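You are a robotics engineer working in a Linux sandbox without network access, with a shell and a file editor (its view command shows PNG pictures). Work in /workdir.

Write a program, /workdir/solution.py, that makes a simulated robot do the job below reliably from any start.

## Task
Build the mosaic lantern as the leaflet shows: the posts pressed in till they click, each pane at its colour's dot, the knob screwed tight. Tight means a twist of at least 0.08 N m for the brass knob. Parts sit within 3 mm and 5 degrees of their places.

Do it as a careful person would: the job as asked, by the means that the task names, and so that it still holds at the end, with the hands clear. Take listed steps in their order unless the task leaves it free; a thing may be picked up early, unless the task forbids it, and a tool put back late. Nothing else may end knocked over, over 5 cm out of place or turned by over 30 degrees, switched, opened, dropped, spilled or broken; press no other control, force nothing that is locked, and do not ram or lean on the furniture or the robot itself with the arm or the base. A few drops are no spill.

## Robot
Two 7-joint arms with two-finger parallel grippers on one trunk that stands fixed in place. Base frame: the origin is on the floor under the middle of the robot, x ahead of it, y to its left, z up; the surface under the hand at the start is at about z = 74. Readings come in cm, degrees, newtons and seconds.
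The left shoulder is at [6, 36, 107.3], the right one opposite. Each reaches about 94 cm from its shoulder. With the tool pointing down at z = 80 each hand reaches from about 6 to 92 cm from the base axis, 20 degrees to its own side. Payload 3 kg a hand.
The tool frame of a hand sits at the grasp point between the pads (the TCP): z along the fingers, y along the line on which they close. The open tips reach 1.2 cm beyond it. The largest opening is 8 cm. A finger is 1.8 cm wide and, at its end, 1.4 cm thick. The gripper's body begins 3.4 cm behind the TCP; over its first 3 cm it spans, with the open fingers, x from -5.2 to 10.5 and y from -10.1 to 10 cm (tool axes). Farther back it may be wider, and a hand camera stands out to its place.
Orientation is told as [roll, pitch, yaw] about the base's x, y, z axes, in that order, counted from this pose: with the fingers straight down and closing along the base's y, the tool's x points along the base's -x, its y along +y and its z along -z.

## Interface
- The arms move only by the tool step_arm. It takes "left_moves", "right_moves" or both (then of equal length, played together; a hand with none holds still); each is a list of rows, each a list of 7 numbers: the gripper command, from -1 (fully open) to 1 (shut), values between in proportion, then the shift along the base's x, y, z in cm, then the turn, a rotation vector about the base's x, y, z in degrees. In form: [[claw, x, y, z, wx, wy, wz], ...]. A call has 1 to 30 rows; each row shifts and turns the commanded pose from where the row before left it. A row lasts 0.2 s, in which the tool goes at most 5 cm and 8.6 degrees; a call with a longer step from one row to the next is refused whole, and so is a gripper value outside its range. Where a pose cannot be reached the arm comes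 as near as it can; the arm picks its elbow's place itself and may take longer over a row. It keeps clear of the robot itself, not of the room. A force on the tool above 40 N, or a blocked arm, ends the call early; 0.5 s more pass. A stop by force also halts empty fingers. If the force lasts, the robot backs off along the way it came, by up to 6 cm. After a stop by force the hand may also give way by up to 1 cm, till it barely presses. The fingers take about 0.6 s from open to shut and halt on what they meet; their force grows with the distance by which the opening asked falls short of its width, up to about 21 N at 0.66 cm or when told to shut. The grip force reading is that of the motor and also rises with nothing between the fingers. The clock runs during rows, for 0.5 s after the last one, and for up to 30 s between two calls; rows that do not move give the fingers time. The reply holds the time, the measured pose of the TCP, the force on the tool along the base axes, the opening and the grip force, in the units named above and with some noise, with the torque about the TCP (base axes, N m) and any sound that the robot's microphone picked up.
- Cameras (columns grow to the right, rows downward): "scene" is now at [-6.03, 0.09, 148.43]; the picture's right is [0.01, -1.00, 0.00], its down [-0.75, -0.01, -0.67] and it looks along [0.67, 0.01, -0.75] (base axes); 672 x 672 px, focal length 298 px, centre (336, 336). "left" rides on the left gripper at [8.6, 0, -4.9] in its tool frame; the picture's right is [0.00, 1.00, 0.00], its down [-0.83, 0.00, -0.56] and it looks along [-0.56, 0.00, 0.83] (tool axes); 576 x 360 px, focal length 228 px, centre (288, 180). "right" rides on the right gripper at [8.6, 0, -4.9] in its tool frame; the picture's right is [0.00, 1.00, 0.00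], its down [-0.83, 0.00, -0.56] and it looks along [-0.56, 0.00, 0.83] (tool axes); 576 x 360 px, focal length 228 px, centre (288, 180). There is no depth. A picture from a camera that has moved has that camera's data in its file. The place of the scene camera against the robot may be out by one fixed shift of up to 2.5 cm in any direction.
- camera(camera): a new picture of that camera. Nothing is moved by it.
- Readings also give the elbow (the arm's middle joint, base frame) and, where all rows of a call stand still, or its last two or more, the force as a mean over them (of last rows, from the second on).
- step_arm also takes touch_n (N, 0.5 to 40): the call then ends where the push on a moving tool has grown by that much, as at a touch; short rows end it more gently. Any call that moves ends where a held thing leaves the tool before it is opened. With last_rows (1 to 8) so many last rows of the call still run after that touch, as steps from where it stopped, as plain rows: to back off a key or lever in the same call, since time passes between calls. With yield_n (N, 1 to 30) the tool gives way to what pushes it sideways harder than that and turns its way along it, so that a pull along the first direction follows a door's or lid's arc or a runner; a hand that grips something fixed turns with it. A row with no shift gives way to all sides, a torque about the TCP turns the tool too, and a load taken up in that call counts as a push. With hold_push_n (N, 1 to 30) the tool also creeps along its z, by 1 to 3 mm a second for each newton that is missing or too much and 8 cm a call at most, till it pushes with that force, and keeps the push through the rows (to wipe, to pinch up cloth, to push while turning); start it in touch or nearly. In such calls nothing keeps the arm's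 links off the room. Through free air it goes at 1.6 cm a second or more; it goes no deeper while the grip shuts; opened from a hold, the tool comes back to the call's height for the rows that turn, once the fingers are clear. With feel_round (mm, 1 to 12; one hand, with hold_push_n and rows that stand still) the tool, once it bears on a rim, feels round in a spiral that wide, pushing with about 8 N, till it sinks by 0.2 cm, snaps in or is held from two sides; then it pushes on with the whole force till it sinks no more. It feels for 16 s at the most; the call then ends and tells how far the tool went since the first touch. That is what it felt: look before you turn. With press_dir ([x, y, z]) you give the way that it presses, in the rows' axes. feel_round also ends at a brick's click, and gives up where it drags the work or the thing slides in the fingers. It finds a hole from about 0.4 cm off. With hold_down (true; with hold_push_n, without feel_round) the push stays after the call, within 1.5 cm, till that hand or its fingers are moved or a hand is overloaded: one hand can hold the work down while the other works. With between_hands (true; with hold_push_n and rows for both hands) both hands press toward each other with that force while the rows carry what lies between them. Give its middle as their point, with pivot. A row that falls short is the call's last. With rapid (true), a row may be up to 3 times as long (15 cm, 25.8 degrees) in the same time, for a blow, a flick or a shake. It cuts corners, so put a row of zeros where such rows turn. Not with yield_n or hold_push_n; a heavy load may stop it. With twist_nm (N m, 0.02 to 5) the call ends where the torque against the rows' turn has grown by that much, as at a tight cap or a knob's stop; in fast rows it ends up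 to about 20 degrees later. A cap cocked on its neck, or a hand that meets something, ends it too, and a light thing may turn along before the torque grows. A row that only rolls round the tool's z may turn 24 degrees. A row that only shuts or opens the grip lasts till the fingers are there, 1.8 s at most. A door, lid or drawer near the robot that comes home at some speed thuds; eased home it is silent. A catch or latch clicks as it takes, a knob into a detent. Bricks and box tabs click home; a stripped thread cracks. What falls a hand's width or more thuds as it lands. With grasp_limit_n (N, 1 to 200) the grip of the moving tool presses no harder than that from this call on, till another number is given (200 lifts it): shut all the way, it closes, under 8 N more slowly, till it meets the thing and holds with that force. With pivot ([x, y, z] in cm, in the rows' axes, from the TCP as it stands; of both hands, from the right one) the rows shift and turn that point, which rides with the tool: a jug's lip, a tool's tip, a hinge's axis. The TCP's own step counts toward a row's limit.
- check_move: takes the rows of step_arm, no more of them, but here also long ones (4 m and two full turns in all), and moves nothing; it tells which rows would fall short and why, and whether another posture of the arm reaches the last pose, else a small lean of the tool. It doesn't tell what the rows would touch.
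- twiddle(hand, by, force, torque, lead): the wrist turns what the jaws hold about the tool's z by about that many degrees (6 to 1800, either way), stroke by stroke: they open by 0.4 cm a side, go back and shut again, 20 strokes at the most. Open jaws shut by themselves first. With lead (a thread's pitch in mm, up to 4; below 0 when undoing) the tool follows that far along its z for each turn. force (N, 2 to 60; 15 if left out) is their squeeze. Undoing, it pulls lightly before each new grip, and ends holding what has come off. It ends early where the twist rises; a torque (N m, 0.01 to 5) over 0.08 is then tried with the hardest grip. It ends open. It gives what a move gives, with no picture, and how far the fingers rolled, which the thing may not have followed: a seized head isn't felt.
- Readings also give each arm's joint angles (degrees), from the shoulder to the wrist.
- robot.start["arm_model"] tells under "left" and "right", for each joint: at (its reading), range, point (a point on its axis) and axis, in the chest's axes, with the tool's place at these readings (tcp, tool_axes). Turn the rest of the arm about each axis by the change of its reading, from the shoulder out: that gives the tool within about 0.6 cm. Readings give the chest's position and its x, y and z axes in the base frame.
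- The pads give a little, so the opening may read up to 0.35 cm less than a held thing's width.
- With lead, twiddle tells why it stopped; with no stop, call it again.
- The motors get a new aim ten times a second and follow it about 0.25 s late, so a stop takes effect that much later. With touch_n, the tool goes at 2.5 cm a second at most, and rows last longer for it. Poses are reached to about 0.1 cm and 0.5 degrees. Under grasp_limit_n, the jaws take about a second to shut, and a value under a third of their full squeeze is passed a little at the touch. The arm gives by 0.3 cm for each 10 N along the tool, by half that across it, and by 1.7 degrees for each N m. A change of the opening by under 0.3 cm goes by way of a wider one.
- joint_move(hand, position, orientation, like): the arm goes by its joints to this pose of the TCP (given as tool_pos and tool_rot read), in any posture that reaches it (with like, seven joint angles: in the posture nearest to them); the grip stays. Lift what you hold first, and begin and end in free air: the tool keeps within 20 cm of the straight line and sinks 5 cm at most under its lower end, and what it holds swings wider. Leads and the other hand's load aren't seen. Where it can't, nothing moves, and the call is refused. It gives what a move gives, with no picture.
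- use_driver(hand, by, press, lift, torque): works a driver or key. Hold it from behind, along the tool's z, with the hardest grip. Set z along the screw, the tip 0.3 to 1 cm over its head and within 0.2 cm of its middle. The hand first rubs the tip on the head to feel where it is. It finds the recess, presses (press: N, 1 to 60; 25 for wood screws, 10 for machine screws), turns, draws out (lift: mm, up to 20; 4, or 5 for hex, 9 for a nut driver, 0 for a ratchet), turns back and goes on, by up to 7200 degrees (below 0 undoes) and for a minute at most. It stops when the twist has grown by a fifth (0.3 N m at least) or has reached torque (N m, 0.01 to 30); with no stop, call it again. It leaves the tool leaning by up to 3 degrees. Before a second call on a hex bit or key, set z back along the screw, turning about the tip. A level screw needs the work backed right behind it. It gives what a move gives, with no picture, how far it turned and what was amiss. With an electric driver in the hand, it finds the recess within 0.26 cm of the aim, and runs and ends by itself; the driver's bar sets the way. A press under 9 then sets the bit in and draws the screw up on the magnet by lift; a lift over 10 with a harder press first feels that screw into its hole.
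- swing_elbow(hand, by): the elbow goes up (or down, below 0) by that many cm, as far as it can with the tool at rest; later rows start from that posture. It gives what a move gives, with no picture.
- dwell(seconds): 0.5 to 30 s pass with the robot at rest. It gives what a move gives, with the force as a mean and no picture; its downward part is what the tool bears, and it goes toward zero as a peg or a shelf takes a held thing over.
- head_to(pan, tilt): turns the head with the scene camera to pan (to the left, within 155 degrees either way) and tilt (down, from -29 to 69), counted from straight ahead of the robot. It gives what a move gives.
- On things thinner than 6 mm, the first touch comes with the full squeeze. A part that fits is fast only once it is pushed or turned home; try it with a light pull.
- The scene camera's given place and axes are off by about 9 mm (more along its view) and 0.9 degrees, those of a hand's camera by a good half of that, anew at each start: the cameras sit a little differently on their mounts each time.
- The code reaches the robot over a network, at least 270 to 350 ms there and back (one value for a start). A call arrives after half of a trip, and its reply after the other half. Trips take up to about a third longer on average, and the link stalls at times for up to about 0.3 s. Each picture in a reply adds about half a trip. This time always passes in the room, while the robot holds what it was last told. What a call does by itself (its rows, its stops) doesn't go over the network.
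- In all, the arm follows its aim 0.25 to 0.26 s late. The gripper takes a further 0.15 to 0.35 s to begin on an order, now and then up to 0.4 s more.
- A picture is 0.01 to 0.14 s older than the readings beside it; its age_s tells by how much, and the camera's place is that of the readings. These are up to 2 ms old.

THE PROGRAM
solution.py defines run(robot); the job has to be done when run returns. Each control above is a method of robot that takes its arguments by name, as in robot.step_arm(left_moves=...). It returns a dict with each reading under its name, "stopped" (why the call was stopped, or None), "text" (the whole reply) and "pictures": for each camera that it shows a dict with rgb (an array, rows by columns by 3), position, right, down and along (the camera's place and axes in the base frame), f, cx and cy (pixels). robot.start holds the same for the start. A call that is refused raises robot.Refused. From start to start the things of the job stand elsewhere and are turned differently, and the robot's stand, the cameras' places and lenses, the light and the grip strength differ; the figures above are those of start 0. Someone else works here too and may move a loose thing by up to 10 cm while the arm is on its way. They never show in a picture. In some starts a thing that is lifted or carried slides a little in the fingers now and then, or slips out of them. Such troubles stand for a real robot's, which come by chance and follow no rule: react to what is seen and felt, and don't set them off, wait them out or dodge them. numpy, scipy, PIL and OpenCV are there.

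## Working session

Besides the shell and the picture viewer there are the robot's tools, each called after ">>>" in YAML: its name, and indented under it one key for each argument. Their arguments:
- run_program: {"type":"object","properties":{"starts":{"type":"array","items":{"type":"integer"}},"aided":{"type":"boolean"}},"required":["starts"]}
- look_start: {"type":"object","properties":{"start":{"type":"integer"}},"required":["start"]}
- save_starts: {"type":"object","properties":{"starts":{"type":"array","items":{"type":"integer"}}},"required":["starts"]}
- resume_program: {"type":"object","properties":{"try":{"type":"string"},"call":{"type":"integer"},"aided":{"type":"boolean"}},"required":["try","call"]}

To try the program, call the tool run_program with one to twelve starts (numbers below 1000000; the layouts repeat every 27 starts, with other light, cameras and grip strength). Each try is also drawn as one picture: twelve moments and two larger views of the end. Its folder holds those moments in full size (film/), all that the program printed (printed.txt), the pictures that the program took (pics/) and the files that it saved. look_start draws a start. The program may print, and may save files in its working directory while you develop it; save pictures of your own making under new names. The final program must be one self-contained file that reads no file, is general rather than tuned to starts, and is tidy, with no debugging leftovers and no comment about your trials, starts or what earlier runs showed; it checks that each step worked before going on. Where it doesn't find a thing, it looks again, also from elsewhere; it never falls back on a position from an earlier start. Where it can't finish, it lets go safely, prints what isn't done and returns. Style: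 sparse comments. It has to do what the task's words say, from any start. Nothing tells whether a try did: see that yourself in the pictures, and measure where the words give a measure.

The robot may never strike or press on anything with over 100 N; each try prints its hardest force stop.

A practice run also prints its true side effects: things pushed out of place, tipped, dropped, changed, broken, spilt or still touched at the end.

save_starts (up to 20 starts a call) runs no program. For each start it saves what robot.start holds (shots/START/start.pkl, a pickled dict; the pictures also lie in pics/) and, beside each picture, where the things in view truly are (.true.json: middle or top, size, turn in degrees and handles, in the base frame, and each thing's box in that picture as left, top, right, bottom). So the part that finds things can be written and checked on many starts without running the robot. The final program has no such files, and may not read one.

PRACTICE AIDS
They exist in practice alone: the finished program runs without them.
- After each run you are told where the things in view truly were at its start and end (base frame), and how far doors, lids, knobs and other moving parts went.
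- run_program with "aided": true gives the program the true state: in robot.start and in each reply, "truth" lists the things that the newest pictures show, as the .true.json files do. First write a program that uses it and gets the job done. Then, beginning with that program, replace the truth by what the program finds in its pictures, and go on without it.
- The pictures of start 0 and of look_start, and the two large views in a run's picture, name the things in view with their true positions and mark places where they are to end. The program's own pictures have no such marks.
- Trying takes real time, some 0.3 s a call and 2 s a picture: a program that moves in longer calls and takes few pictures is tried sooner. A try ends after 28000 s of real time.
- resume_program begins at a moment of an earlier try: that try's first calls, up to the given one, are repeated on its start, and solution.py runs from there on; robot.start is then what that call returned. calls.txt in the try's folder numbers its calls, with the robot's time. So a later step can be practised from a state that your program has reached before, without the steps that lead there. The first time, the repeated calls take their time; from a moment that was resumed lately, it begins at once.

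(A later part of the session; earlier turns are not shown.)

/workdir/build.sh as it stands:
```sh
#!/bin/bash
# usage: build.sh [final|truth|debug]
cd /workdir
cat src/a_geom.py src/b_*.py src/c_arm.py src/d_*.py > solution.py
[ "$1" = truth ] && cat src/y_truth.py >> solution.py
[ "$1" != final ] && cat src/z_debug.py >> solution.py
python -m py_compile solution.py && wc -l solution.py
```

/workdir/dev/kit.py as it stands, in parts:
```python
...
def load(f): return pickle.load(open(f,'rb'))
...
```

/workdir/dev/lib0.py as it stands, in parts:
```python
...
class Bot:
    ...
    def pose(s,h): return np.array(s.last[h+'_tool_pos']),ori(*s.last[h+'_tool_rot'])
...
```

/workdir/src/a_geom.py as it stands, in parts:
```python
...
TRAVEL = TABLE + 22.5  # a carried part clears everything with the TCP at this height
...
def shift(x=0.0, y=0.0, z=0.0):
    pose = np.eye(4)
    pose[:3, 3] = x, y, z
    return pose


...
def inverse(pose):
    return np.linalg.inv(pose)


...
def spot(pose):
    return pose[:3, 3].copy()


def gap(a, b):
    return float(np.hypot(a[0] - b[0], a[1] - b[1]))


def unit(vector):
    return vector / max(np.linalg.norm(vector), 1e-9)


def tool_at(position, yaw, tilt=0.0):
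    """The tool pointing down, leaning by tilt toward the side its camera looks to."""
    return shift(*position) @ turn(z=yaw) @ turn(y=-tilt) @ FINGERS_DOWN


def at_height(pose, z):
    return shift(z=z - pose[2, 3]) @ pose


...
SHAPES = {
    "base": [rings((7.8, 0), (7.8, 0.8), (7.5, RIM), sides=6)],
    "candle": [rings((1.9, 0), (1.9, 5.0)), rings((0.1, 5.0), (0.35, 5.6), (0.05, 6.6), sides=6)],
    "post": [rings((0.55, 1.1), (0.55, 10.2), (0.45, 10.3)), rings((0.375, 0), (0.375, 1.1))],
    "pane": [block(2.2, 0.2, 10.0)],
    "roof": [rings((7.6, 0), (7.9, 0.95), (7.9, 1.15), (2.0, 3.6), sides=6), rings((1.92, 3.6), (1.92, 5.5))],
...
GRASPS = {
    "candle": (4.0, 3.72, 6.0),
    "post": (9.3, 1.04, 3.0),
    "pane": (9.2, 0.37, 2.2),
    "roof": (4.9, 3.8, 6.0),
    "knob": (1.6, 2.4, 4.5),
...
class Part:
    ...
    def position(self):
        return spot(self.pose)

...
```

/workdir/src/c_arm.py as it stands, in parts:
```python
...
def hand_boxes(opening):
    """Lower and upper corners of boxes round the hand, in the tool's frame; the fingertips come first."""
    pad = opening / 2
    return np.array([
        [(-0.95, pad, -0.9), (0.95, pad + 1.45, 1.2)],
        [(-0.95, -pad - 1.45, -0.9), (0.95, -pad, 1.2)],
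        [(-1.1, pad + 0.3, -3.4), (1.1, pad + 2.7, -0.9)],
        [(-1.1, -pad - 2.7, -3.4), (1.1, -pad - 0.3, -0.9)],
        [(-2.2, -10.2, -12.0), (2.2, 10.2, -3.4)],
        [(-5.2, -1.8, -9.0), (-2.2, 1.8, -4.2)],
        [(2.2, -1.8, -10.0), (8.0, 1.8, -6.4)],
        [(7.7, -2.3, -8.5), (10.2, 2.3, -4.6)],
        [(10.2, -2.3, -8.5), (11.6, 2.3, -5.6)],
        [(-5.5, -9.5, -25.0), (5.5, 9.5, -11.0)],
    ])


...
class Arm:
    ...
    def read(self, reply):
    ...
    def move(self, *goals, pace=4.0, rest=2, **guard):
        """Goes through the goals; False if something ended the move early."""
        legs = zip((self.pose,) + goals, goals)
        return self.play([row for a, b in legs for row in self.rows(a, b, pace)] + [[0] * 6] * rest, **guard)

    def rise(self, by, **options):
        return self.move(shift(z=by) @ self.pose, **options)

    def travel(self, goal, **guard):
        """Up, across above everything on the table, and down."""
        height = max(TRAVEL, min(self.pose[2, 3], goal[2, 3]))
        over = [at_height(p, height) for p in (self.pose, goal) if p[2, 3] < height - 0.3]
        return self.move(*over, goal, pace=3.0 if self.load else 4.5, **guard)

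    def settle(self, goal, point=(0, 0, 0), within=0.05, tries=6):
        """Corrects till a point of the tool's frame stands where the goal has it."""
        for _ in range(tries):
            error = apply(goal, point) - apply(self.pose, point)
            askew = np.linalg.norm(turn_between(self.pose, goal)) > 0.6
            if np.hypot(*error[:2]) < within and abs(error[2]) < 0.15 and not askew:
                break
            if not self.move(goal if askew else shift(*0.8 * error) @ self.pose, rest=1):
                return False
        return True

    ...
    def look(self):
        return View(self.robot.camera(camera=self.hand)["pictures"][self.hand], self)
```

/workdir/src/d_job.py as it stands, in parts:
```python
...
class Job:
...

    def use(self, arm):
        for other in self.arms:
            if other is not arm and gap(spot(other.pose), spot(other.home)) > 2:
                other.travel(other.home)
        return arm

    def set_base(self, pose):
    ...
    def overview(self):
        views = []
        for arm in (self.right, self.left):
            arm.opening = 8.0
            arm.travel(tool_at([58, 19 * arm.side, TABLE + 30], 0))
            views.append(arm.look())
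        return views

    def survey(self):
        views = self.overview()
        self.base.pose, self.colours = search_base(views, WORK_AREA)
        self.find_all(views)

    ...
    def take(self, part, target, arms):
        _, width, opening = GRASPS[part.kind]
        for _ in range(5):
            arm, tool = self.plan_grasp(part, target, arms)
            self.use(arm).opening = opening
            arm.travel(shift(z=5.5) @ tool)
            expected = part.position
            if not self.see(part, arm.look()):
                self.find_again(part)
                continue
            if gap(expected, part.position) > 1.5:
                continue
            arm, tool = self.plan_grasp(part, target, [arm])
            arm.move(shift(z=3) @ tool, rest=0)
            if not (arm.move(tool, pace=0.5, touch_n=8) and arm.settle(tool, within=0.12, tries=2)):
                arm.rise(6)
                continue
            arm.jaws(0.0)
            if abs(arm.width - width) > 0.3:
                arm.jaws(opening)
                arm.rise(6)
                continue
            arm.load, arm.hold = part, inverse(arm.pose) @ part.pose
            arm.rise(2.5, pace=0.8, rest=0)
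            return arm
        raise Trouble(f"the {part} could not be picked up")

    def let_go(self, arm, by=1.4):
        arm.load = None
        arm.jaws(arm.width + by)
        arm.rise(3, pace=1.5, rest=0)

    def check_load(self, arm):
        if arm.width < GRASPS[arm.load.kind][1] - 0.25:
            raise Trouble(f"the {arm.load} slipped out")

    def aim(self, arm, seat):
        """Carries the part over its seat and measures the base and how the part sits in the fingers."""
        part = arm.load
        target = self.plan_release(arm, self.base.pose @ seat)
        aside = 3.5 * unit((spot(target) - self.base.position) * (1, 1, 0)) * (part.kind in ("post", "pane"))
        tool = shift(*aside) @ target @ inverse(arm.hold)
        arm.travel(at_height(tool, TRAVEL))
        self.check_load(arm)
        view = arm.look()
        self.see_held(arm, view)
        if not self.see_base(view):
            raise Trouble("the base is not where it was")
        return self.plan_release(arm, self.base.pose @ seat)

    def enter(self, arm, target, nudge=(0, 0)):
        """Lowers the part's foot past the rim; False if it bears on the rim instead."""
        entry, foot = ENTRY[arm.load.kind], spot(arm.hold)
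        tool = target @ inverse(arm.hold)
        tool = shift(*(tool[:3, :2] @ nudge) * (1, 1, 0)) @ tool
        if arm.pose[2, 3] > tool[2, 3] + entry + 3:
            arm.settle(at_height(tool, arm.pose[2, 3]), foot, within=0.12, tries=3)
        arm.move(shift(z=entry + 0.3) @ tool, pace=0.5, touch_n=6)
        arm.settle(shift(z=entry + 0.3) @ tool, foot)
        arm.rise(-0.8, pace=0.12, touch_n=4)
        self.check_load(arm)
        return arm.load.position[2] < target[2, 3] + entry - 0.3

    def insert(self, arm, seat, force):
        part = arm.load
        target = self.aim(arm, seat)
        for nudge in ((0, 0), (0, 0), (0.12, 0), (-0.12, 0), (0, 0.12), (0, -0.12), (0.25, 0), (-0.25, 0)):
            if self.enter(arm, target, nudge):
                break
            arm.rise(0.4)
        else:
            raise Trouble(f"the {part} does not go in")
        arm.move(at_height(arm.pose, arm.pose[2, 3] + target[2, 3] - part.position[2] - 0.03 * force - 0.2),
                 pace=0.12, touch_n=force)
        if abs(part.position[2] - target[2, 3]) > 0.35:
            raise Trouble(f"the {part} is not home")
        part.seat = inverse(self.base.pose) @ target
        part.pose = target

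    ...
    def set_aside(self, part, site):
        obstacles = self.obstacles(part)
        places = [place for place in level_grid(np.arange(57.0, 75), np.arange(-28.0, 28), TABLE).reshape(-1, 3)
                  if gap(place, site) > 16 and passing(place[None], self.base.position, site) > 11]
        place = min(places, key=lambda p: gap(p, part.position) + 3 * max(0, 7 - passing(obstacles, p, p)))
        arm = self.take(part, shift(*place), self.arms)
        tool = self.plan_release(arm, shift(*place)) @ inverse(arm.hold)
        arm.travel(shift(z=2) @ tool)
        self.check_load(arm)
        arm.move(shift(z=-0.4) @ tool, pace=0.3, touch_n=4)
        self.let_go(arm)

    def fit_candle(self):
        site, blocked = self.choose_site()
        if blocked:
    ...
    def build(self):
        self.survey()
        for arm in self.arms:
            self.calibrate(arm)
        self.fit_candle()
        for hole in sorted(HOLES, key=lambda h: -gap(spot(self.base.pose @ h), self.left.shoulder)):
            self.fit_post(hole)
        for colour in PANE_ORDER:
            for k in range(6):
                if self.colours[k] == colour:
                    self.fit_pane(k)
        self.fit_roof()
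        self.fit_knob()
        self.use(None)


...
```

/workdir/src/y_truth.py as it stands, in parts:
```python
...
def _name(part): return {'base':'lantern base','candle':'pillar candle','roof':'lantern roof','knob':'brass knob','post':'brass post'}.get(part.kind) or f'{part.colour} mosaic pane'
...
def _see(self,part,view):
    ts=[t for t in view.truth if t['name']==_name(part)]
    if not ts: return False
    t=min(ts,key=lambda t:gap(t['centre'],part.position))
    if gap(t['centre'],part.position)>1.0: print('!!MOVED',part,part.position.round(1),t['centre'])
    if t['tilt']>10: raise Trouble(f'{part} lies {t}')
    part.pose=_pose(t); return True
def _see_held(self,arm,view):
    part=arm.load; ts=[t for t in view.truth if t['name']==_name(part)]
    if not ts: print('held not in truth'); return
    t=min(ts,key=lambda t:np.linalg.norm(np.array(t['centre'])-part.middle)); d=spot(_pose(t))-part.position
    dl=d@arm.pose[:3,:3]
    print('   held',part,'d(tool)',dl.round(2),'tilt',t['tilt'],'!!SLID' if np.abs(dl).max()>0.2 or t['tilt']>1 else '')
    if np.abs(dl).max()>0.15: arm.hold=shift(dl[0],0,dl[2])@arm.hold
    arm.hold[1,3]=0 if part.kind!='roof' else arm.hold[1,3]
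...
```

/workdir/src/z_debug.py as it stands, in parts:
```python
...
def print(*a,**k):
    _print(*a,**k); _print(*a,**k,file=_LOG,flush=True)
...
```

```bash
cd /workdir; cat runs/014_start1/log.txt | cut -c1-230; cat > dev/pv.py <<'E'
import sys,pickle,cv2,numpy as np
from PIL import Image, ImageDraw
out,cols,sc=sys.argv[1],int(sys.argv[2]),float(sys.argv[3]); ims=[]
for f in sys.argv[4:]:
    im=Image.fromarray(cv2.imdecode(pickle.load(open(f,'rb'))['png'],1)).rotate(180); im=im.resize((int(im.width*sc),int(im.height*sc)),Image.LANCZOS)
    ImageDraw.Draw(im).text((3,3),f.replace('runs/',''),fill=(255,255,0)); ims.append(im)
w,h=ims[0].size; W=Image.new('RGB',(w*cols,h*((len(ims)+cols-1)//cols)))
for i,im in enumerate(ims): W.paste(im,((i%cols)*w,(i//cols)*h))
W.save(out)
E
python dev/pv.py pics/a.png 4 0.85 runs/014_start1/v*.pkl
```

```text
0.0 l __init__<__init__<_init p[61.18, 27.31, 101.52] r[0.0, 0.0, 0.0] F[0.0, 0.3, -0.4] w8.0 j4 120.6 j7 9.3 
0.0 r __init__<__init__<_init p[66.68, -20.9, 98.07] r[0.0, 0.0, 0.0] F[0.3, 0.0, -0.3] w8.02 j4 107.6 j7 15.2 
1.8 r travel<overview<survey p[57.86, -19.1, 103.86] r[0.0, 0.0, 0.0] F[-0.5, 0.4, -0.5] w8.02 j4 121.6 j7 18.2 
   PIC 1 overview
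4.1 l travel<overview<survey p[58.05, 19.05, 103.95] r[0.0, 0.0, 0.0] F[-0.1, 0.3, 0.0] w8.0 j4 121.2 j7 18.3 
   PIC 2 overview
7.3 r travel<use<calibrate p[48.17, -42.21, 104.07] r[0.0, 0.0, 0.0] F[0.3, -0.3, -0.1] w8.02 j4 143.6 j7 -6.0 
10.4 l travel<calibrate p[74.93, -0.39, 88.82] r[0.1, -0.1, 37.0] F[0.6, 0.2, -0.3] w8.0 j4 58.7 j7 66.8 
   PIC 3 calibrate
14.7 l travel<calibrate p[74.98, -0.97, 88.67] r[0.1, -0.1, -28.0] F[0.0, -0.3, 0.4] w8.0 j4 56.8 j7 4.9 
   PIC 4 calibrate
17.9 l travel<calibrate p[64.13, 5.22, 95.84] r[-0.3, -21.7, -27.8] F[-0.2, -0.6, 1.4] w8.0 j4 118.6 j7 7.8 
   PIC 5 calibrate
22.1 l travel<calibrate p[75.19, 1.18, 95.29] r[0.1, -0.2, -83.1] F[-0.4, -0.2, -0.1] w8.0 j4 58.5 j7 -48.7 
   PIC 6 calibrate
25.9 l travel<calibrate p[75.16, -0.68, 89.07] r[0.1, 0.0, -137.8] F[-1.0, -0.5, -0.3] w8.0 j4 55.9 j7 -100.0 
   PIC 7 calibrate
   cal left [ 0.088 -0.274  0.674] [-0.07  0.41  1.  ] [76.957 -1.742 74.   ] 5.74
31.7 l travel<use<calibrate p[47.83, 41.99, 104.01] r[-0.4, 0.3, 0.0] F[0.1, -0.7, -0.2] w8.0 j4 144.0 j7 -13.2 
35.6 r travel<calibrate p[76.11, -1.85, 89.11] r[-0.1, 0.1, -39.4] F[-0.4, -0.8, 0.7] w8.02 j4 58.1 j7 66.9 
   PIC 8 calibrate
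40.0 r travel<calibrate p[75.81, -2.15, 88.42] r[0.1, 0.0, 25.8] F[-1.0, 0.5, -1.2] w8.02 j4 60.6 j7 4.7 
   PIC 9 calibrate
43.2 r travel<calibrate p[64.37, -7.9, 95.99] r[0.2, -22.0, 25.6] F[0.5, 0.0, 0.2] w8.02 j4 121.0 j7 7.5 
   PIC 10 calibrate
47.4 r travel<calibrate p[76.86, -3.63, 95.12] r[-0.1, 0.0, 80.8] F[-0.4, 0.3, 0.1] w8.02 j4 55.8 j7 -49.4 
   PIC 11 calibrate
51.1 r travel<calibrate p[75.97, -2.32, 88.89] r[0.1, -0.2, 135.7] F[-0.6, 1.0, -0.3] w8.02 j4 59.3 j7 -100.3 
   PIC 12 calibrate
   cal right [-0.56   0.069  0.335] [-0.25  0.27  0.67] [76.961 -1.748 74.   ] 5.77
57.9 r travel<take<fit_candle p[69.11, -27.95, 83.36] r[-0.2, -10.0, 1.3] F[-0.2, 0.3, -0.7] w6.01 j4 115.3 j7 13.8 
   PIC 13 take
59.5 r take<fit_candle p[69.24, -27.61, 81.05] r[-0.1, -10.1, 0.8] F[-0.9, 0.2, 1.4] w6.01 j4 114.2 j7 15.1 
62.1 r take<fit_candle p[69.23, -27.83, 78.12] r[-0.1, -10.0, 1.3] F[-0.1, 0.6, -0.4] w6.01 j4 113.2 j7 15.0 
64.3 r jaws<take<fit_candle p[69.23, -27.83, 78.09] r[-0.2, -10.0, 1.3] F[-0.1, 0.1, -0.4] w3.75 j4 113.1 j7 15.0 
65.9 r take<fit_candle p[69.24, -27.74, 80.58] r[-0.2, -10.0, 1.3] F[0.7, -0.3, 0.5] w3.75 j4 114.1 j7 14.5 
70.3 r travel<aim<insert<fit_candle p[77.14, -1.68, 96.61] r[0.1, -10.0, 20.9] F[-0.1, 0.0, 0.0] w3.75 j4 68.4 j7 11.3 
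   PIC 14 aim
   held candle d(tool) [-0.07 -0.09  0.03] tilt 0 
   base True [76.951 -1.698 74.   ] 5.74
72.2 r settle<enter<insert<fit_candle p[77.07, -1.71, 96.57] r[0.1, -10.0, 20.9] F[0.6, 0.1, -1.1] w3.75 j4 68.7 j7 11.4 
79.0 r enter<insert<fit_candle p[76.94, -1.85, 81.51] r[-0.4, -9.8, 21.0] F[-0.1, -0.4, -0.8] w3.75 j4 69.6 j7 12.9 
80.9 r enter<insert<fit_candle p[76.99, -1.84, 79.95] r[-0.3, -9.8, 21.0] F[-1.2, 0.3, -0.1] w3.75 j4 68.7 j7 12.9 
82.1 r settle<enter<insert<fit_candle p[76.99, -1.71, 80.19] r[-0.3, -9.8, 21.0] F[0.7, -0.5, -0.8] w3.75 j4 68.5 j7 13.0 
84.8 r enter<insert<fit_candle p[76.92, -1.65, 79.33] r[-0.3, -9.8, 21.0] F[-0.4, 0.7, -0.7] w3.75 j4 68.1 j7 13.0 
   enter candle True (0, 0) [-0.06  0.01  0.64]
87.6 r insert<fit_candle p[76.97, -1.65, 78.67] r[-0.3, -9.8, 21.0] F[-0.4, -1.1, -0.1] w3.75 j4 67.6 j7 13.0 stopped in row 10 (right hand): TOUCH
93.4 r fit_candle p[65.91, -0.15, 78.73] r[-0.4, -9.9, 21.0] F[3.2, 0.1, 0.5] w3.75 j4 97.9 j7 22.9 
94.9 r jaws<let_go<fit_candle p[65.85, -0.1, 78.65] r[-0.4, -9.9, 21.0] F[0.4, 0.8, -0.6] w5.15 j4 97.9 j7 22.9 
96.4 r let_go<fit_candle p[65.92, -0.04, 81.79] r[-0.4, -10.0, 21.0] F[0.3, 0.5, -0.3] w5.15 j4 99.0 j7 22.3 
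98.5 r fit_candle p[66.0, 0.12, 96.26] r[-0.4, -9.9, 21.0] F[-0.3, 0.2, -1.0] w8.02 j4 98.3 j7 18.4 
   PIC 15 fit_candle
   base True [66.036 -0.117 74.   ] 9.57
102.6 r travel<use<take<fit_post p[47.9, -42.09, 104.22] r[0.2, 0.1, 0.0] F[-0.2, 0.2, 0.3] w8.02 j4 143.8 j7 -7.6 
106.0 l travel<take<fit_post p[63.65, 13.74, 89.49] r[0.1, 0.1, -68.1] F[0.0, -0.1, 0.1] w2.99 j4 111.7 j7 -36.5 
   PIC 16 take
107.7 l take<fit_post p[63.73, 14.02, 87.06] r[0.1, 0.1, -68.1] F[-0.5, -0.4, 0.5] w2.99 j4 111.9 j7 -35.9 
110.3 l take<fit_post p[63.71, 13.92, 83.95] r[-0.2, -0.3, -68.0] F[0.1, 0.0, -1.1] w2.99 j4 111.7 j7 -35.0 
111.8 l jaws<take<fit_post p[63.71, 13.92, 83.96] r[-0.2, -0.3, -68.0] F[1.1, 0.6, -0.9] w1.04 j4 111.7 j7 -35.0 
113.5 l take<fit_post p[63.77, 13.92, 86.46] r[-0.2, -0.3, -68.0] F[-0.1, -0.2, -0.9] w1.04 j4 111.8 j7 -36.0 
116.9 l travel<aim<insert<fit_post p[74.74, -3.53, 96.4] r[-0.4, -0.3, -50.5] F[1.0, -0.2, 0.4] w1.04 j4 43.6 j7 -15.2 
   PIC 17 aim
   held post d(tool) [-0.08  0.05 -0.06] tilt 0 
   base True [66.056 -0.13  74.   ] 9.57
118.8 l settle<enter<insert<fit_post p[72.28, -2.4, 96.42] r[-0.2, -0.3, -50.4] F[-0.6, 0.1, -0.1] w1.04 j4 62.3 j7 -13.0 
120.0 l settle<enter<insert<fit_post p[71.88, -2.22, 96.4] r[-0.1, -0.3, -50.4] F[0.2, 0.6, 0.3] w1.04 j4 64.7 j7 -12.8 
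121.2 l settle<enter<insert<fit_post p[71.76, -2.2, 96.42] r[-0.1, -0.3, -50.4] F[-0.1, -0.1, 0.3] w1.04 j4 65.1 j7 -12.7 
127.2 l enter<insert<fit_post p[71.95, -2.27, 85.41] r[-0.1, -0.2, -50.4] F[0.1, -0.4, -0.3] w1.04 j4 67.4 j7 -11.9 
128.5 l settle<enter<insert<fit_post p[71.75, -2.24, 85.43] r[-0.1, -0.2, -50.4] F[-0.1, -1.0, -1.2] w1.04 j4 68.2 j7 -11.8 
129.7 l settle<enter<insert<fit_post p[71.66, -2.22, 85.41] r[-0.1, -0.3, -50.4] F[-0.2, -0.1, 0.2] w1.04 j4 68.6 j7 -11.7 
132.4 l enter<insert<fit_post p[71.58, -2.22, 84.55] r[0.0, -0.2, -50.4] F[1.0, 1.0, -0.1] w1.04 j4 68.8 j7 -11.5 
   enter post True (0, 0) [-0.1   0.01  0.54]
135.7 l insert<fit_post p[71.66, -2.2, 83.96] r[0.0, -0.4, -50.4] F[-2.1, 3.1, 9.1] w1.04 j4 68.7 j7 -11.5 heard: snap
137.6 l jaws<let_go<fit_post p[71.65, -2.2, 83.95] r[0.0, -0.5, -50.5] F[0.1, -0.8, -0.4] w2.46 j4 69.0 j7 -11.5 
139.1 l let_go<fit_post p[71.62, -2.19, 86.33] r[-0.4, -0.2, -50.4] F[-0.3, 0.2, 0.3] w2.46 j4 68.7 j7 -11.9 
142.4 l travel<take<fit_post p[65.7, 18.39, 89.71] r[0.1, 0.2, -68.1] F[0.3, 0.7, -0.2] w3.04 j4 110.7 j7 -42.1 
   PIC 18 take
144.3 l take<fit_post p[65.65, 18.66, 86.91] r[0.2, -0.2, -67.7] F[-0.7, 0.0, 0.2] w3.04 j4 111.4 j7 -41.1 
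146.8 l take<fit_post p[65.78, 18.42, 83.88] r[0.1, -0.2, -68.3] F[-0.4, -0.4, -0.4] w3.04 j4 110.6 j7 -40.4 
148.3 l jaws<take<fit_post p[65.78, 18.42, 83.89] r[0.1, -0.2, -68.3] F[0.9, 0.6, -0.6] w1.04 j4 110.6 j7 -40.4 
149.9 l take<fit_post p[65.79, 18.48, 86.21] r[0.1, -0.2, -68.3] F[0.8, 0.2, -1.3] w0.98 j4 110.9 j7 -41.3 
154.0 l travel<aim<insert<fit_post p[67.68, -9.38, 96.53] r[-0.1, 0.1, -50.5] F[-1.1, 0.4, -0.8] w0.98 j4 62.0 j7 -6.7 
   PIC 19 aim
   held post d(tool) [-0.12  0.01  2.04] tilt 1 !!SLID
   base True [66.134 -0.173 74.   ] 9.39
156.1 l settle<enter<insert<fit_post p[67.16, -6.78, 96.43] r[-0.1, 0.0, -50.5] F[0.8, 0.3, 0.6] w0.01 j4 71.1 j7 -7.4 heard: thud stopped in row 2 (left hand): the held thing left the tool; the commanded pose is now the measured 
161.1 l enter<insert<fit_post p[67.12, -6.01, 87.31] r[-0.1, 0.0, -51.0] F[-0.3, 0.1, -0.1] w0.01 j4 75.7 j7 -7.2 
162.4 l settle<enter<insert<fit_post p[67.11, -6.01, 87.31] r[-0.1, 0.0, -51.0] F[0.4, -0.2, 0.2] w0.01 j4 75.7 j7 -7.2 
163.7 l settle<enter<insert<fit_post p[67.19, -6.17, 87.36] r[-0.1, 0.1, -51.0] F[-0.1, 0.0, 0.0] w0.01 j4 75.1 j7 -7.2 
164.9 l settle<enter<insert<fit_post p[67.21, -6.05, 87.4] r[-0.1, 0.0, -51.0] F[-0.2, -0.3, -0.5] w0.01 j4 75.3 j7 -7.3 
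166.2 l settle<enter<insert<fit_post p[67.11, -6.15, 87.37] r[-0.1, 0.0, -51.0] F[0.9, 0.2, 0.3] w0.01 j4 75.5 j7 -7.2 
167.4 l settle<enter<insert<fit_post p[67.11, -6.03, 87.39] r[-0.1, 0.0, -51.0] F[0.8, -0.8, 0.1] w0.01 j4 75.7 j7 -7.2 
168.7 l settle<enter<insert<fit_post p[67.1, -6.03, 87.38] r[-0.1, 0.0, -51.0] F[0.1, -0.3, 0.3] w0.01 j4 75.7 j7 -7.2 
171.3 l enter<insert<fit_post p[67.1, -6.19, 86.69] r[-0.1, 0.0, -51.0] F[0.4, -0.5, -0.1] w0.01 j4 75.4 j7 -7.1 
Not done: the post slipped out
173.5 r travel<overview p[57.08, -21.19, 103.89] r[0.1, 0.2, 0.0] F[0.0, 0.1, 0.3] w8.02 j4 124.3 j7 15.9 right hand out of reach, approached as far as the arm can: row 6 (row 6: the arm would meet the other arm; short by 2.4 cm a
   PIC 20 overview
178.2 l travel<overview p[57.92, 19.05, 103.98] r[0.1, -0.3, 0.0] F[0.6, 1.1, 0.5] w8.02 j4 121.6 j7 18.8 
   PIC 21 overview
```

View /workdir/pics/a.png

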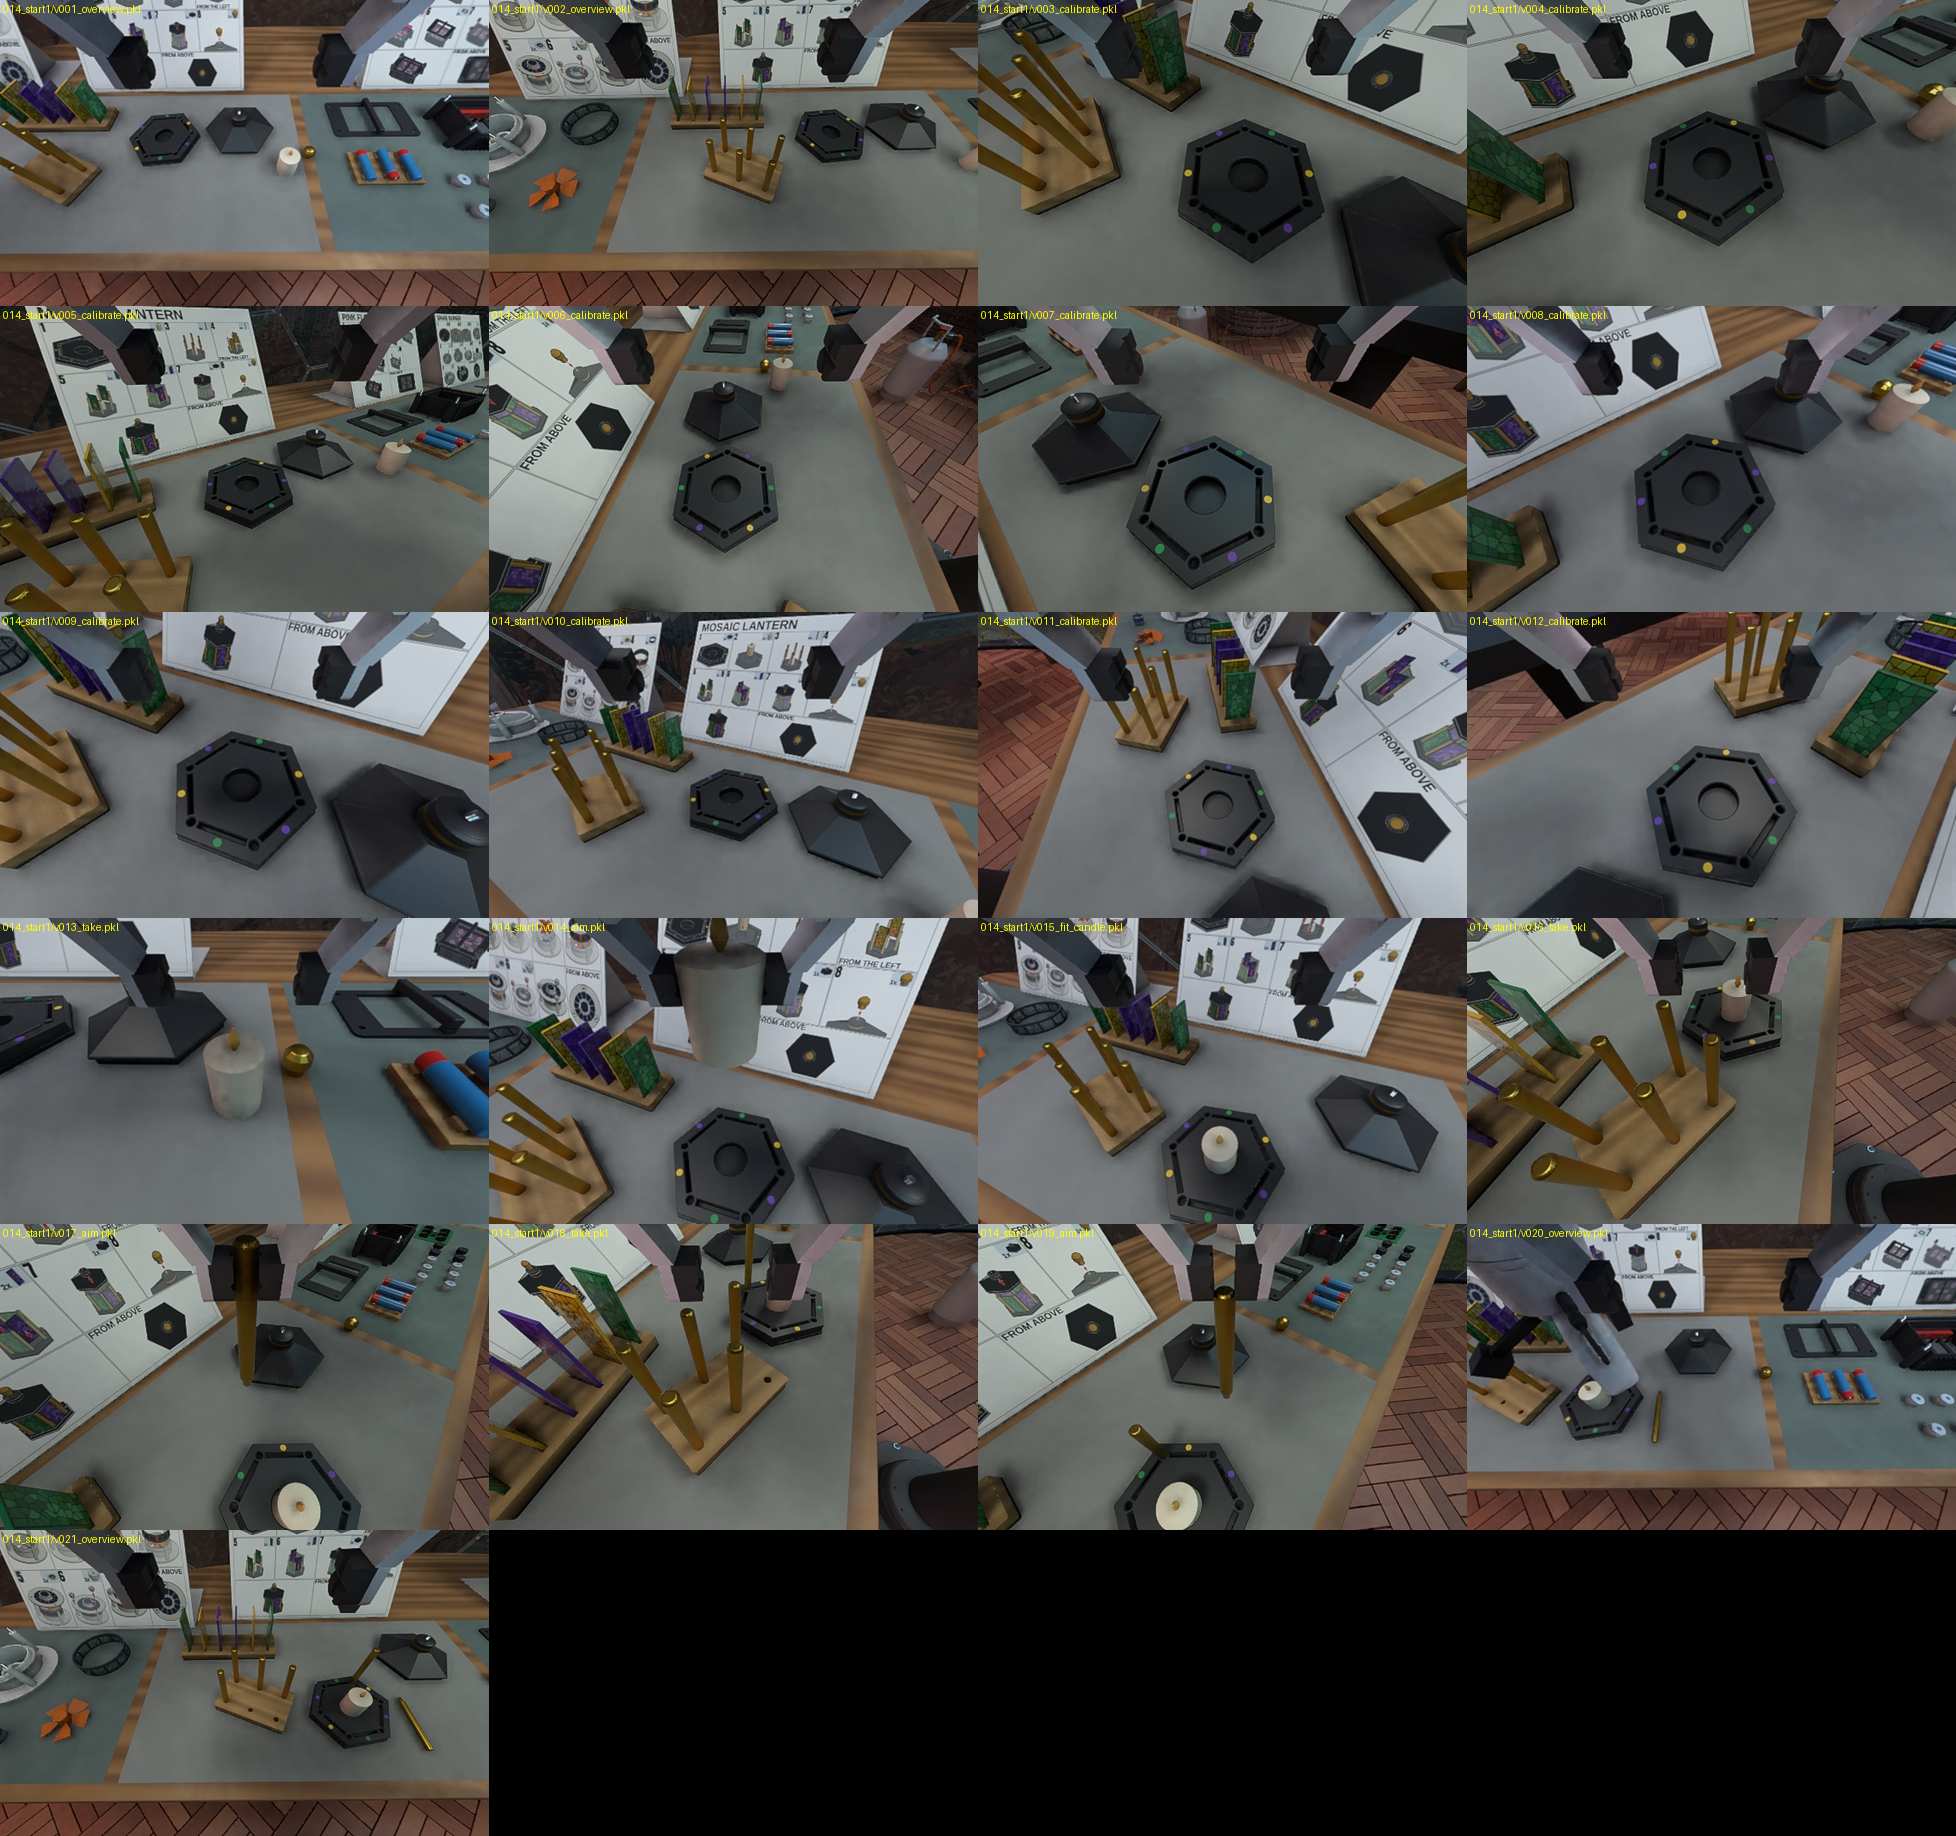

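```bash
cd /workdir; ls -l --time-style=full-iso runs/014_start1/ | awk '{print $7,$9}' | cut -c1-12,19- | sort | head -40; ls -l --time-style=full-iso runs/013_start0/ | awk '{print $7,$9}'; nproc
```

```text
 
00:00:00.000 calls.txt
00:00:00.000 film.png
20:24:22.798 solution.py
20:24:24.807 v001_overview.pkl
20:24:25.932 v002_overview.pkl
20:24:28.659 v003_calibrate.pkl
20:24:30.598 v004_calibrate.pkl
20:24:32.159 v005_calibrate.pkl
20:24:34.410 v006_calibrate.pkl
20:24:36.052 v007_calibrate.pkl
20:24:39.700 v008_calibrate.pkl
20:24:41.601 v009_calibrate.pkl
20:24:43.018 v010_calibrate.pkl
20:24:44.997 v011_calibrate.pkl
20:24:46.593 v012_calibrate.pkl
20:24:49.437 v013_take.pkl
20:24:55.981 v014_aim.pkl
20:25:13.198 v015_fit_candle.pkl
20:25:16.309 v016_take.pkl
20:25:22.728 v017_aim.pkl
20:25:37.189 v018_take.pkl
20:25:44.738 v019_aim.pkl
20:25:50.871 printed.txt
20:25:52.520 v020_overview.pkl
20:25:54.337 pics
20:25:54.353 log.txt
20:25:54.353 v021_overview.pkl
20:26:00.681 film
 
00:00:00.000000000 calls.txt
20:11:46.537344966 film
00:00:00.000000000 film.png
20:09:50.042001600 pics
20:11:37.122115749 printed.txt
20:09:49.718400788 solution.py
2
```

```bash
cd /workdir; python - <<'E'
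import re
def sub(f,a,b,n=1):
    s=open(f).read(); assert a in s,(f,a); open(f,'w').write(s.replace(a,b,n))
sub('src/a_geom.py','"post": (9.3, 1.04, 3.0)','"post": (8.0, 1.04, 2.4)')
sub('src/a_geom.py','"pane": (9.2, 0.37, 2.2)','"pane": (8.4, 0.37, 1.7)')
sub('src/c_arm.py','''        [(-1.1, pad + 0.3, -3.4), (1.1, pad + 2.7, -0.9)],
        [(-1.1, -pad - 2.7, -3.4), (1.1, -pad - 0.3, -0.9)],
''','''        [(-1.1, pad + 0.3, -3.4), (1.1, pad + 2.1, -0.9)],
        [(-1.1, -pad - 2.1, -3.4), (1.1, -pad - 0.3, -0.9)],
''')
sub('src/c_arm.py','shift(*0.8 * error)','shift(*error * (0.8 if np.linalg.norm(error) < 0.25 else 1))')
sub('src/d_job.py','''    def use(self, arm):
        for other in self.arms:
            if other is not arm and gap(spot(other.pose), spot(other.home)) > 2:
                other.travel(other.home)
        return arm
''','''    def other(self, arm):
        return self.right if arm is self.left else self.left

    def use(self, arm, *places):
        """Stations the other arm clear of the base and of these places, where its camera sees the work."""
        watcher, base = self.other(arm), self.base.position
        out = max(23 + watcher.side * place[1] for place in (base, *places))
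        station = tool_at([min(base[0], 68) - 1, watcher.side * out, TRAVEL + 1], -90 * watcher.side, 30)
        if not -1 < watcher.side * (watcher.pose[1, 3] - station[1, 3]) < 4 or watcher.pose[2, 2] < -0.9:
            watcher.opening = 8.0
            watcher.travel(station)
        return arm
''')
sub('src/d_job.py','''        views = []
        for arm in (self.right, self.left):
''','''        views = []
        for arm in sorted(self.arms, key=lambda a: a.side * a.pose[1, 3]):
''')
sub('src/d_job.py','self.use(arm).opening = opening','self.use(arm, part.position).opening = opening')
sub('src/d_job.py','''        aside = 3.5 * unit((spot(target) - self.base.position) * (1, 1, 0)) * (part.kind in ("post", "pane"))
        tool = shift(*aside) @ target @ inverse(arm.hold)
        arm.travel(at_height(tool, TRAVEL))
        self.check_load(arm)
        view = arm.look()
''','''        tool = at_height(target @ inverse(arm.hold), TRAVEL + (1.5 if part.kind in ("post", "pane") else 0))
        if part.kind in ("post", "pane", "candle"):
            tool[:2, 3] = self.base.position[:2] + 5 * tool[:2, 0] - 20 * tool[:2, 2] + 3 * tool[:2, 1]
        arm.travel(tool)
        self.check_load(arm)
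        self.other(arm).look()
        view = arm.look()
''')
sub('src/d_job.py','''            arm.settle(at_height(tool, arm.pose[2, 3]), foot, within=0.12, tries=3)
        arm.move(shift(z=entry + 0.3) @ tool, pace=0.5, touch_n=6)
        arm.settle(shift(z=entry + 0.3) @ tool, foot)
''','''            over = at_height(tool, min(arm.pose[2, 3], tool[2, 3] + 12.0))
            if arm.load.kind == "pane":
                arm.move(at_height(tool, arm.pose[2, 3]), over, pace=3, rest=1)
                arm.settle(over, foot, within=0.1, tries=3)
            else:
                arm.move(at_height(tool, arm.pose[2, 3]), shift(z=entry + 3) @ tool, pace=3, rest=0)
        self.check_load(arm)
        arm.move(shift(z=entry + 0.3) @ tool, pace=0.5, touch_n=6, rest=1)
        arm.settle(shift(z=entry + 0.3) @ tool, foot)
        self.check_load(arm)
        self.other(arm).look()
        self.see_held(arm, arm.look())
''')
sub('src/d_job.py','arm.rise(-0.8, pace=0.12, touch_n=4)','arm.rise(-0.8, pace=0.12, touch_n=4, rest=0)')
sub('src/d_job.py','pace=0.12, touch_n=force)','pace=0.15, touch_n=force, rest=0)')
sub('src/d_job.py','arm.move(tool, pace=0.5, touch_n=8)','arm.move(tool, pace=0.5, touch_n=8, rest=1)')
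sub('src/d_job.py','arm.travel(shift(z=5.5) @ tool)','arm.travel(shift(z=SHAPES[part.kind][0][:, 2].max() - GRASPS[part.kind][0] + 4.5) @ tool)')
sub('src/d_job.py','arm.move(shift(z=3) @ tool, rest=0)','arm.move(shift(z=SHAPES[part.kind][0][:, 2].max() - GRASPS[part.kind][0] + 1.8) @ tool, rest=0)')
sub('src/d_job.py','''        arm.rise(3, pace=1.5, rest=0)
''','')
sub('src/d_job.py','def let_go(self, arm, by=1.4)','def let_go(self, arm, by=1.2)')
sub('src/d_job.py','''        self.use(None)
''','''        self.overview()
''')
sub('src/d_job.py','''            arm.rise(2.5, pace=0.8, rest=0)
''','''            arm.rise(2.5, pace=0.8, rest=0)
            self.check_load(arm)
            self.see_held(arm, arm.look())
''')
sub('src/d_job.py','''        self.let_go(arm)
        arm.opening = 8.0
        arm.move(at_height(arm.pose, TRAVEL))
''','''        self.let_go(arm)
        arm.move(at_height(arm.pose, TRAVEL))
''')
E
cat >> src/y_truth.py <<'E'
def _skip(name):
    f=getattr(Job,name)
    def g(self,*a):
        try: f(self,*a)
        except Trouble as e:
            print('!!SKIP',name,e)
            for arm in self.arms:
                if arm.load:
                    p=arm.load; arm.load=None
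                    if arm.width>0.2: raise
                    V=self.overview()
                    print('   now',[(t['centre'],t['yaw'],t['tilt']) for t in V[0].truth if t['name']==_name(p) and (t['tilt']>6 or p.kind not in('post','pane'))])
                    if p.kind in('post','pane'): p.seat=shift(0,0,-60); p.pose=self.base.pose@p.seat
                    elif p.kind=='candle' or p.kind=='roof': raise
                    _see(self,self.base,V[0]) if 0 else None
    setattr(Job,name,g)
for _n in('fit_candle','fit_post','fit_pane','fit_roof','fit_knob'): _skip(_n)
E
python - <<'E'
f='/workdir/src/y_truth.py'; s=open(f).read()
s=s.replace("""    print('   held',part,'d(tool)',dl.round(2),'tilt',t['tilt'],'!!SLID' if np.abs(dl).max()>0.2 or t['tilt']>1 else '')""","""    (print if np.abs(dl).max()>0.25 or t['tilt']>1 else dbg)('   held',arm.reply['t'],part,'d(tool)',dl.round(2),'tilt',t['tilt'])""")
open(f,'w').write(s)
E
./build.sh truth
```

```text
890 solution.py
```

>>> run_program:
  starts: [1,2,3]
  aided: true

```text
start 1: the program ran to its end; ended at 481 s after 274 calls; force stops 0; side effects: none; picture: runs/015_start1/film.png
truly, at the start (base frame, cm): lantern base middle [76.9, -1.7, 74.9], turned -84.0 degrees; pillar candle middle [69.2, -27.8, 77.3], turned 46.0 degrees; lantern roof middle [79.4, -18.4, 77.2], turned -90.0 degrees; yellow mosaic pane middle [82.9, 28.4, 79.4], turned 0.0 degrees; green mosaic pane middle [82.9, 32.0, 79.4], turned 0.0 degrees; purple mosaic pane middle [82.9, 24.8, 79.4], turned 0.0 degrees; yellow mosaic pane middle [82.9, 17.6, 79.4], turned 0.0 degrees; green mosaic pane middle [82.9, 14.0, 79.4], turned 0.0 degrees; purple mosaic pane middle [82.9, 21.2, 79.4], turned 0.0 degrees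; brass knob middle [72.4, -32.9, 75.3], turned 115.0 degrees; brass post middle [67.7, 23.1, 79.8], turned -113.0 degrees; brass post middle [65.7, 18.5, 79.8], turned -113.0 degrees; brass post middle [63.7, 13.9, 79.8], turned -113.0 degrees; brass post middle [72.3, 21.1, 79.8], turned -113.0 degrees; brass post middle [70.3, 16.5, 79.8], turned -113.0 degrees; brass post middle [68.3, 11.9, 79.8], turned -113.0 degrees
truly, at the end (base frame, cm): lantern base middle [66.1, -0.2, 74.9], turned -80.0 degrees; pillar candle middle [66.0, -0.2, 77.9], turned 66.0 degrees; lantern roof middle [79.4, -18.4, 77.2], turned -90.0 degrees; yellow mosaic pane middle [62.7, 4.0, 79.6], turned 40.0 degrees; green mosaic pane middle [71.2, 0.6, 79.6], turned -80.0 degrees; purple mosaic pane middle [60.9, 17.3, 74.2], turned -23.0 degrees; yellow mosaic pane middle [69.2, -3.9, 79.6], turned 40.0 degrees; green mosaic pane middle [61.2, -1.1, 79.6], turned -80.0 degrees; purple mosaic pane middle [83.0, 21.3, 79.4], turned 0.0 degrees; brass knob middle [72.4, -32.9, 75.3], turned 115.0 degrees; brass post middle [70.7, 3.6, 79.9], turned -126.0 degrees; brass post middle [67.1, -6.1, 79.9], turned -111.0 degrees; brass post middle [71.7, -2.3, 79.9], turned -126.0 degrees; brass post middle [60.5, 1.9, 79.9], turned -111.0 degrees; brass post middle [65.1, 5.7, 79.9], turned -96.0 degrees; brass post middle [61.5, -4.0, 79.9], turned -95.0 degrees
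   held 301.4 yellow pane d(tool) [-0.03  0.04  1.11] tilt 0
  rim yellow pane 322.1 (0, 0)
  rim green pane 442.0 (0, 0)
!!SKIP fit_pane the base is not where it was
Not done: the base is not where it was

start 2: the program ran to its end; ended at 445 s after 270 calls; force stops 0; side effects: none; picture: runs/015_start2/film.png
truly, at the start (base frame, cm): lantern base middle [75.9, 0.8, 74.9], turned -91.0 degrees; pillar candle middle [58.8, -12.2, 77.3], turned 75.0 degrees; lantern roof middle [74.3, -25.9, 77.2], turned -50.0 degrees; yellow mosaic pane middle [82.9, 28.4, 79.4], turned 0.0 degrees; green mosaic pane middle [82.9, 32.0, 79.4], turned 0.0 degrees; purple mosaic pane middle [82.9, 24.8, 79.4], turned 0.0 degrees; yellow mosaic pane middle [82.9, 17.6, 79.4], turned 0.0 degrees; green mosaic pane middle [82.9, 14.0, 79.4], turned 0.0 degrees; purple mosaic pane middle [82.9, 21.2, 79.4], turned 0.0 degrees; brass knob middle [60.7, -19.2, 75.3], turned 28.0 degrees; brass post middle [62.2, 29.2, 79.8], turned -83.0 degrees; brass post middle [62.8, 24.3, 79.8], turned -83.0 degrees; brass post middle [63.4, 19.3, 79.8], turned -83.0 degrees; brass post middle [67.1, 29.9, 79.8], turned -83.0 degrees; brass post middle [67.8, 24.9, 79.8], turned -83.0 degrees; brass post middle [68.4, 20.0, 79.8], turned -83.0 degrees
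truly, at the end (base frame, cm): lantern base middle [68.3, 3.5, 74.9], turned -91.0 degrees; pillar candle middle [68.2, 3.5, 77.9], turned 89.0 degrees; lantern roof middle [74.3, -25.9, 77.2], turned -50.0 degrees; yellow mosaic pane middle [65.8, 8.1, 79.6], turned 29.0 degrees; green mosaic pane middle [73.4, 3.4, 79.6], turned -91.0 degrees; purple mosaic pane middle [71.4, 16.1, 75.4], turned -120.0 degrees; yellow mosaic pane middle [70.8, -1.0, 79.6], turned 29.0 degrees; green mosaic pane middle [63.4, 3.6, 79.6], turned -91.0 degrees; purple mosaic pane middle [82.9, 21.2, 79.4], turned 0.0 degrees; brass knob middle [60.7, -19.2, 75.3], turned 28.0 degrees; brass post middle [73.4, 0.4, 79.9], turned -91.0 degrees; brass post middle [73.5, 6.4, 79.9], turned -91.0 degrees; brass post middle [68.1, -2.5, 79.9], turned -91.0 degrees; brass post middle [68.4, 9.5, 79.9], turned -91.0 degrees; brass post middle [63.0, 0.6, 79.9], turned -91.0 degrees; brass post middle [63.1, 6.6, 79.9], turned -91.0 degrees
!!SKIP fit_pane the base is not where it was
Not done: the base is not where it was

start 3: the program ran to its end; ended at 461 s after 259 calls; force stops 0; side effects: wl pane purple on the floor; picture: runs/015_start3/film.png
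truly, at the start (base frame, cm): lantern base middle [76.0, -3.2, 74.9], turned -83.0 degrees; pillar candle middle [56.3, -11.3, 77.3], turned 122.0 degrees; lantern roof middle [78.9, -22.8, 77.2], turned -123.0 degrees; yellow mosaic pane middle [82.9, 28.4, 79.4], turned 0.0 degrees; green mosaic pane middle [82.9, 32.0, 79.4], turned 0.0 degrees; purple mosaic pane middle [82.9, 24.8, 79.4], turned 0.0 degrees; yellow mosaic pane middle [82.9, 17.6, 79.4], turned 0.0 degrees; green mosaic pane middle [82.9, 14.0, 79.4], turned 0.0 degrees; purple mosaic pane middle [82.9, 21.2, 79.4], turned 0.0 degrees; brass knob middle [59.4, -22.6, 75.3], turned 88.0 degrees; brass post middle [65.0, 30.5, 79.8], turned -64.0 degrees; brass post middle [67.2, 26.0, 79.8], turned -64.0 degrees; brass post middle [69.3, 21.5, 79.8], turned -64.0 degrees; brass post middle [69.5, 32.6, 79.8], turned -64.0 degrees; brass post middle [71.7, 28.1, 79.8], turned -64.0 degrees; brass post middle [73.8, 23.6, 79.8], turned -64.0 degrees
truly, at the end (base frame, cm): lantern base middle [66.8, 0.9, 74.9], turned -87.0 degrees; pillar candle middle [66.7, 1.0, 77.9], turned 127.0 degrees; lantern roof middle [78.9, -22.8, 77.2], turned -123.0 degrees; yellow mosaic pane middle [64.0, 5.3, 79.6], turned 33.0 degrees; green mosaic pane middle [71.6, 1.2, 79.6], turned -87.0 degrees; yellow mosaic pane middle [69.5, -3.1, 79.6], turned 33.0 degrees; green mosaic pane middle [61.5, 0.7, 79.6], turned -87.0 degrees; purple mosaic pane middle [82.9, 21.1, 79.4], turned 0.0 degrees; brass knob middle [59.4, -22.6, 75.3], turned 88.0 degrees; brass post middle [72.1, -1.8, 79.9], turned -72.0 degrees; brass post middle [67.1, -5.1, 79.9], turned -72.0 degrees; brass post middle [61.7, -2.4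, 79.9], turned -103.0 degrees; brass post middle [71.8, 4.2, 79.9], turned -102.0 degrees; brass post middle [66.4, 6.9, 79.9], turned -72.0 degrees; brass post middle [61.4, 3.6, 79.9], turned -72.0 degrees; post holder middle [69.4, 27.1, 74.9], turned -64.0 degrees
!!SKIP fit_pane the base is not where it was
Not done: the base is not where it was
```

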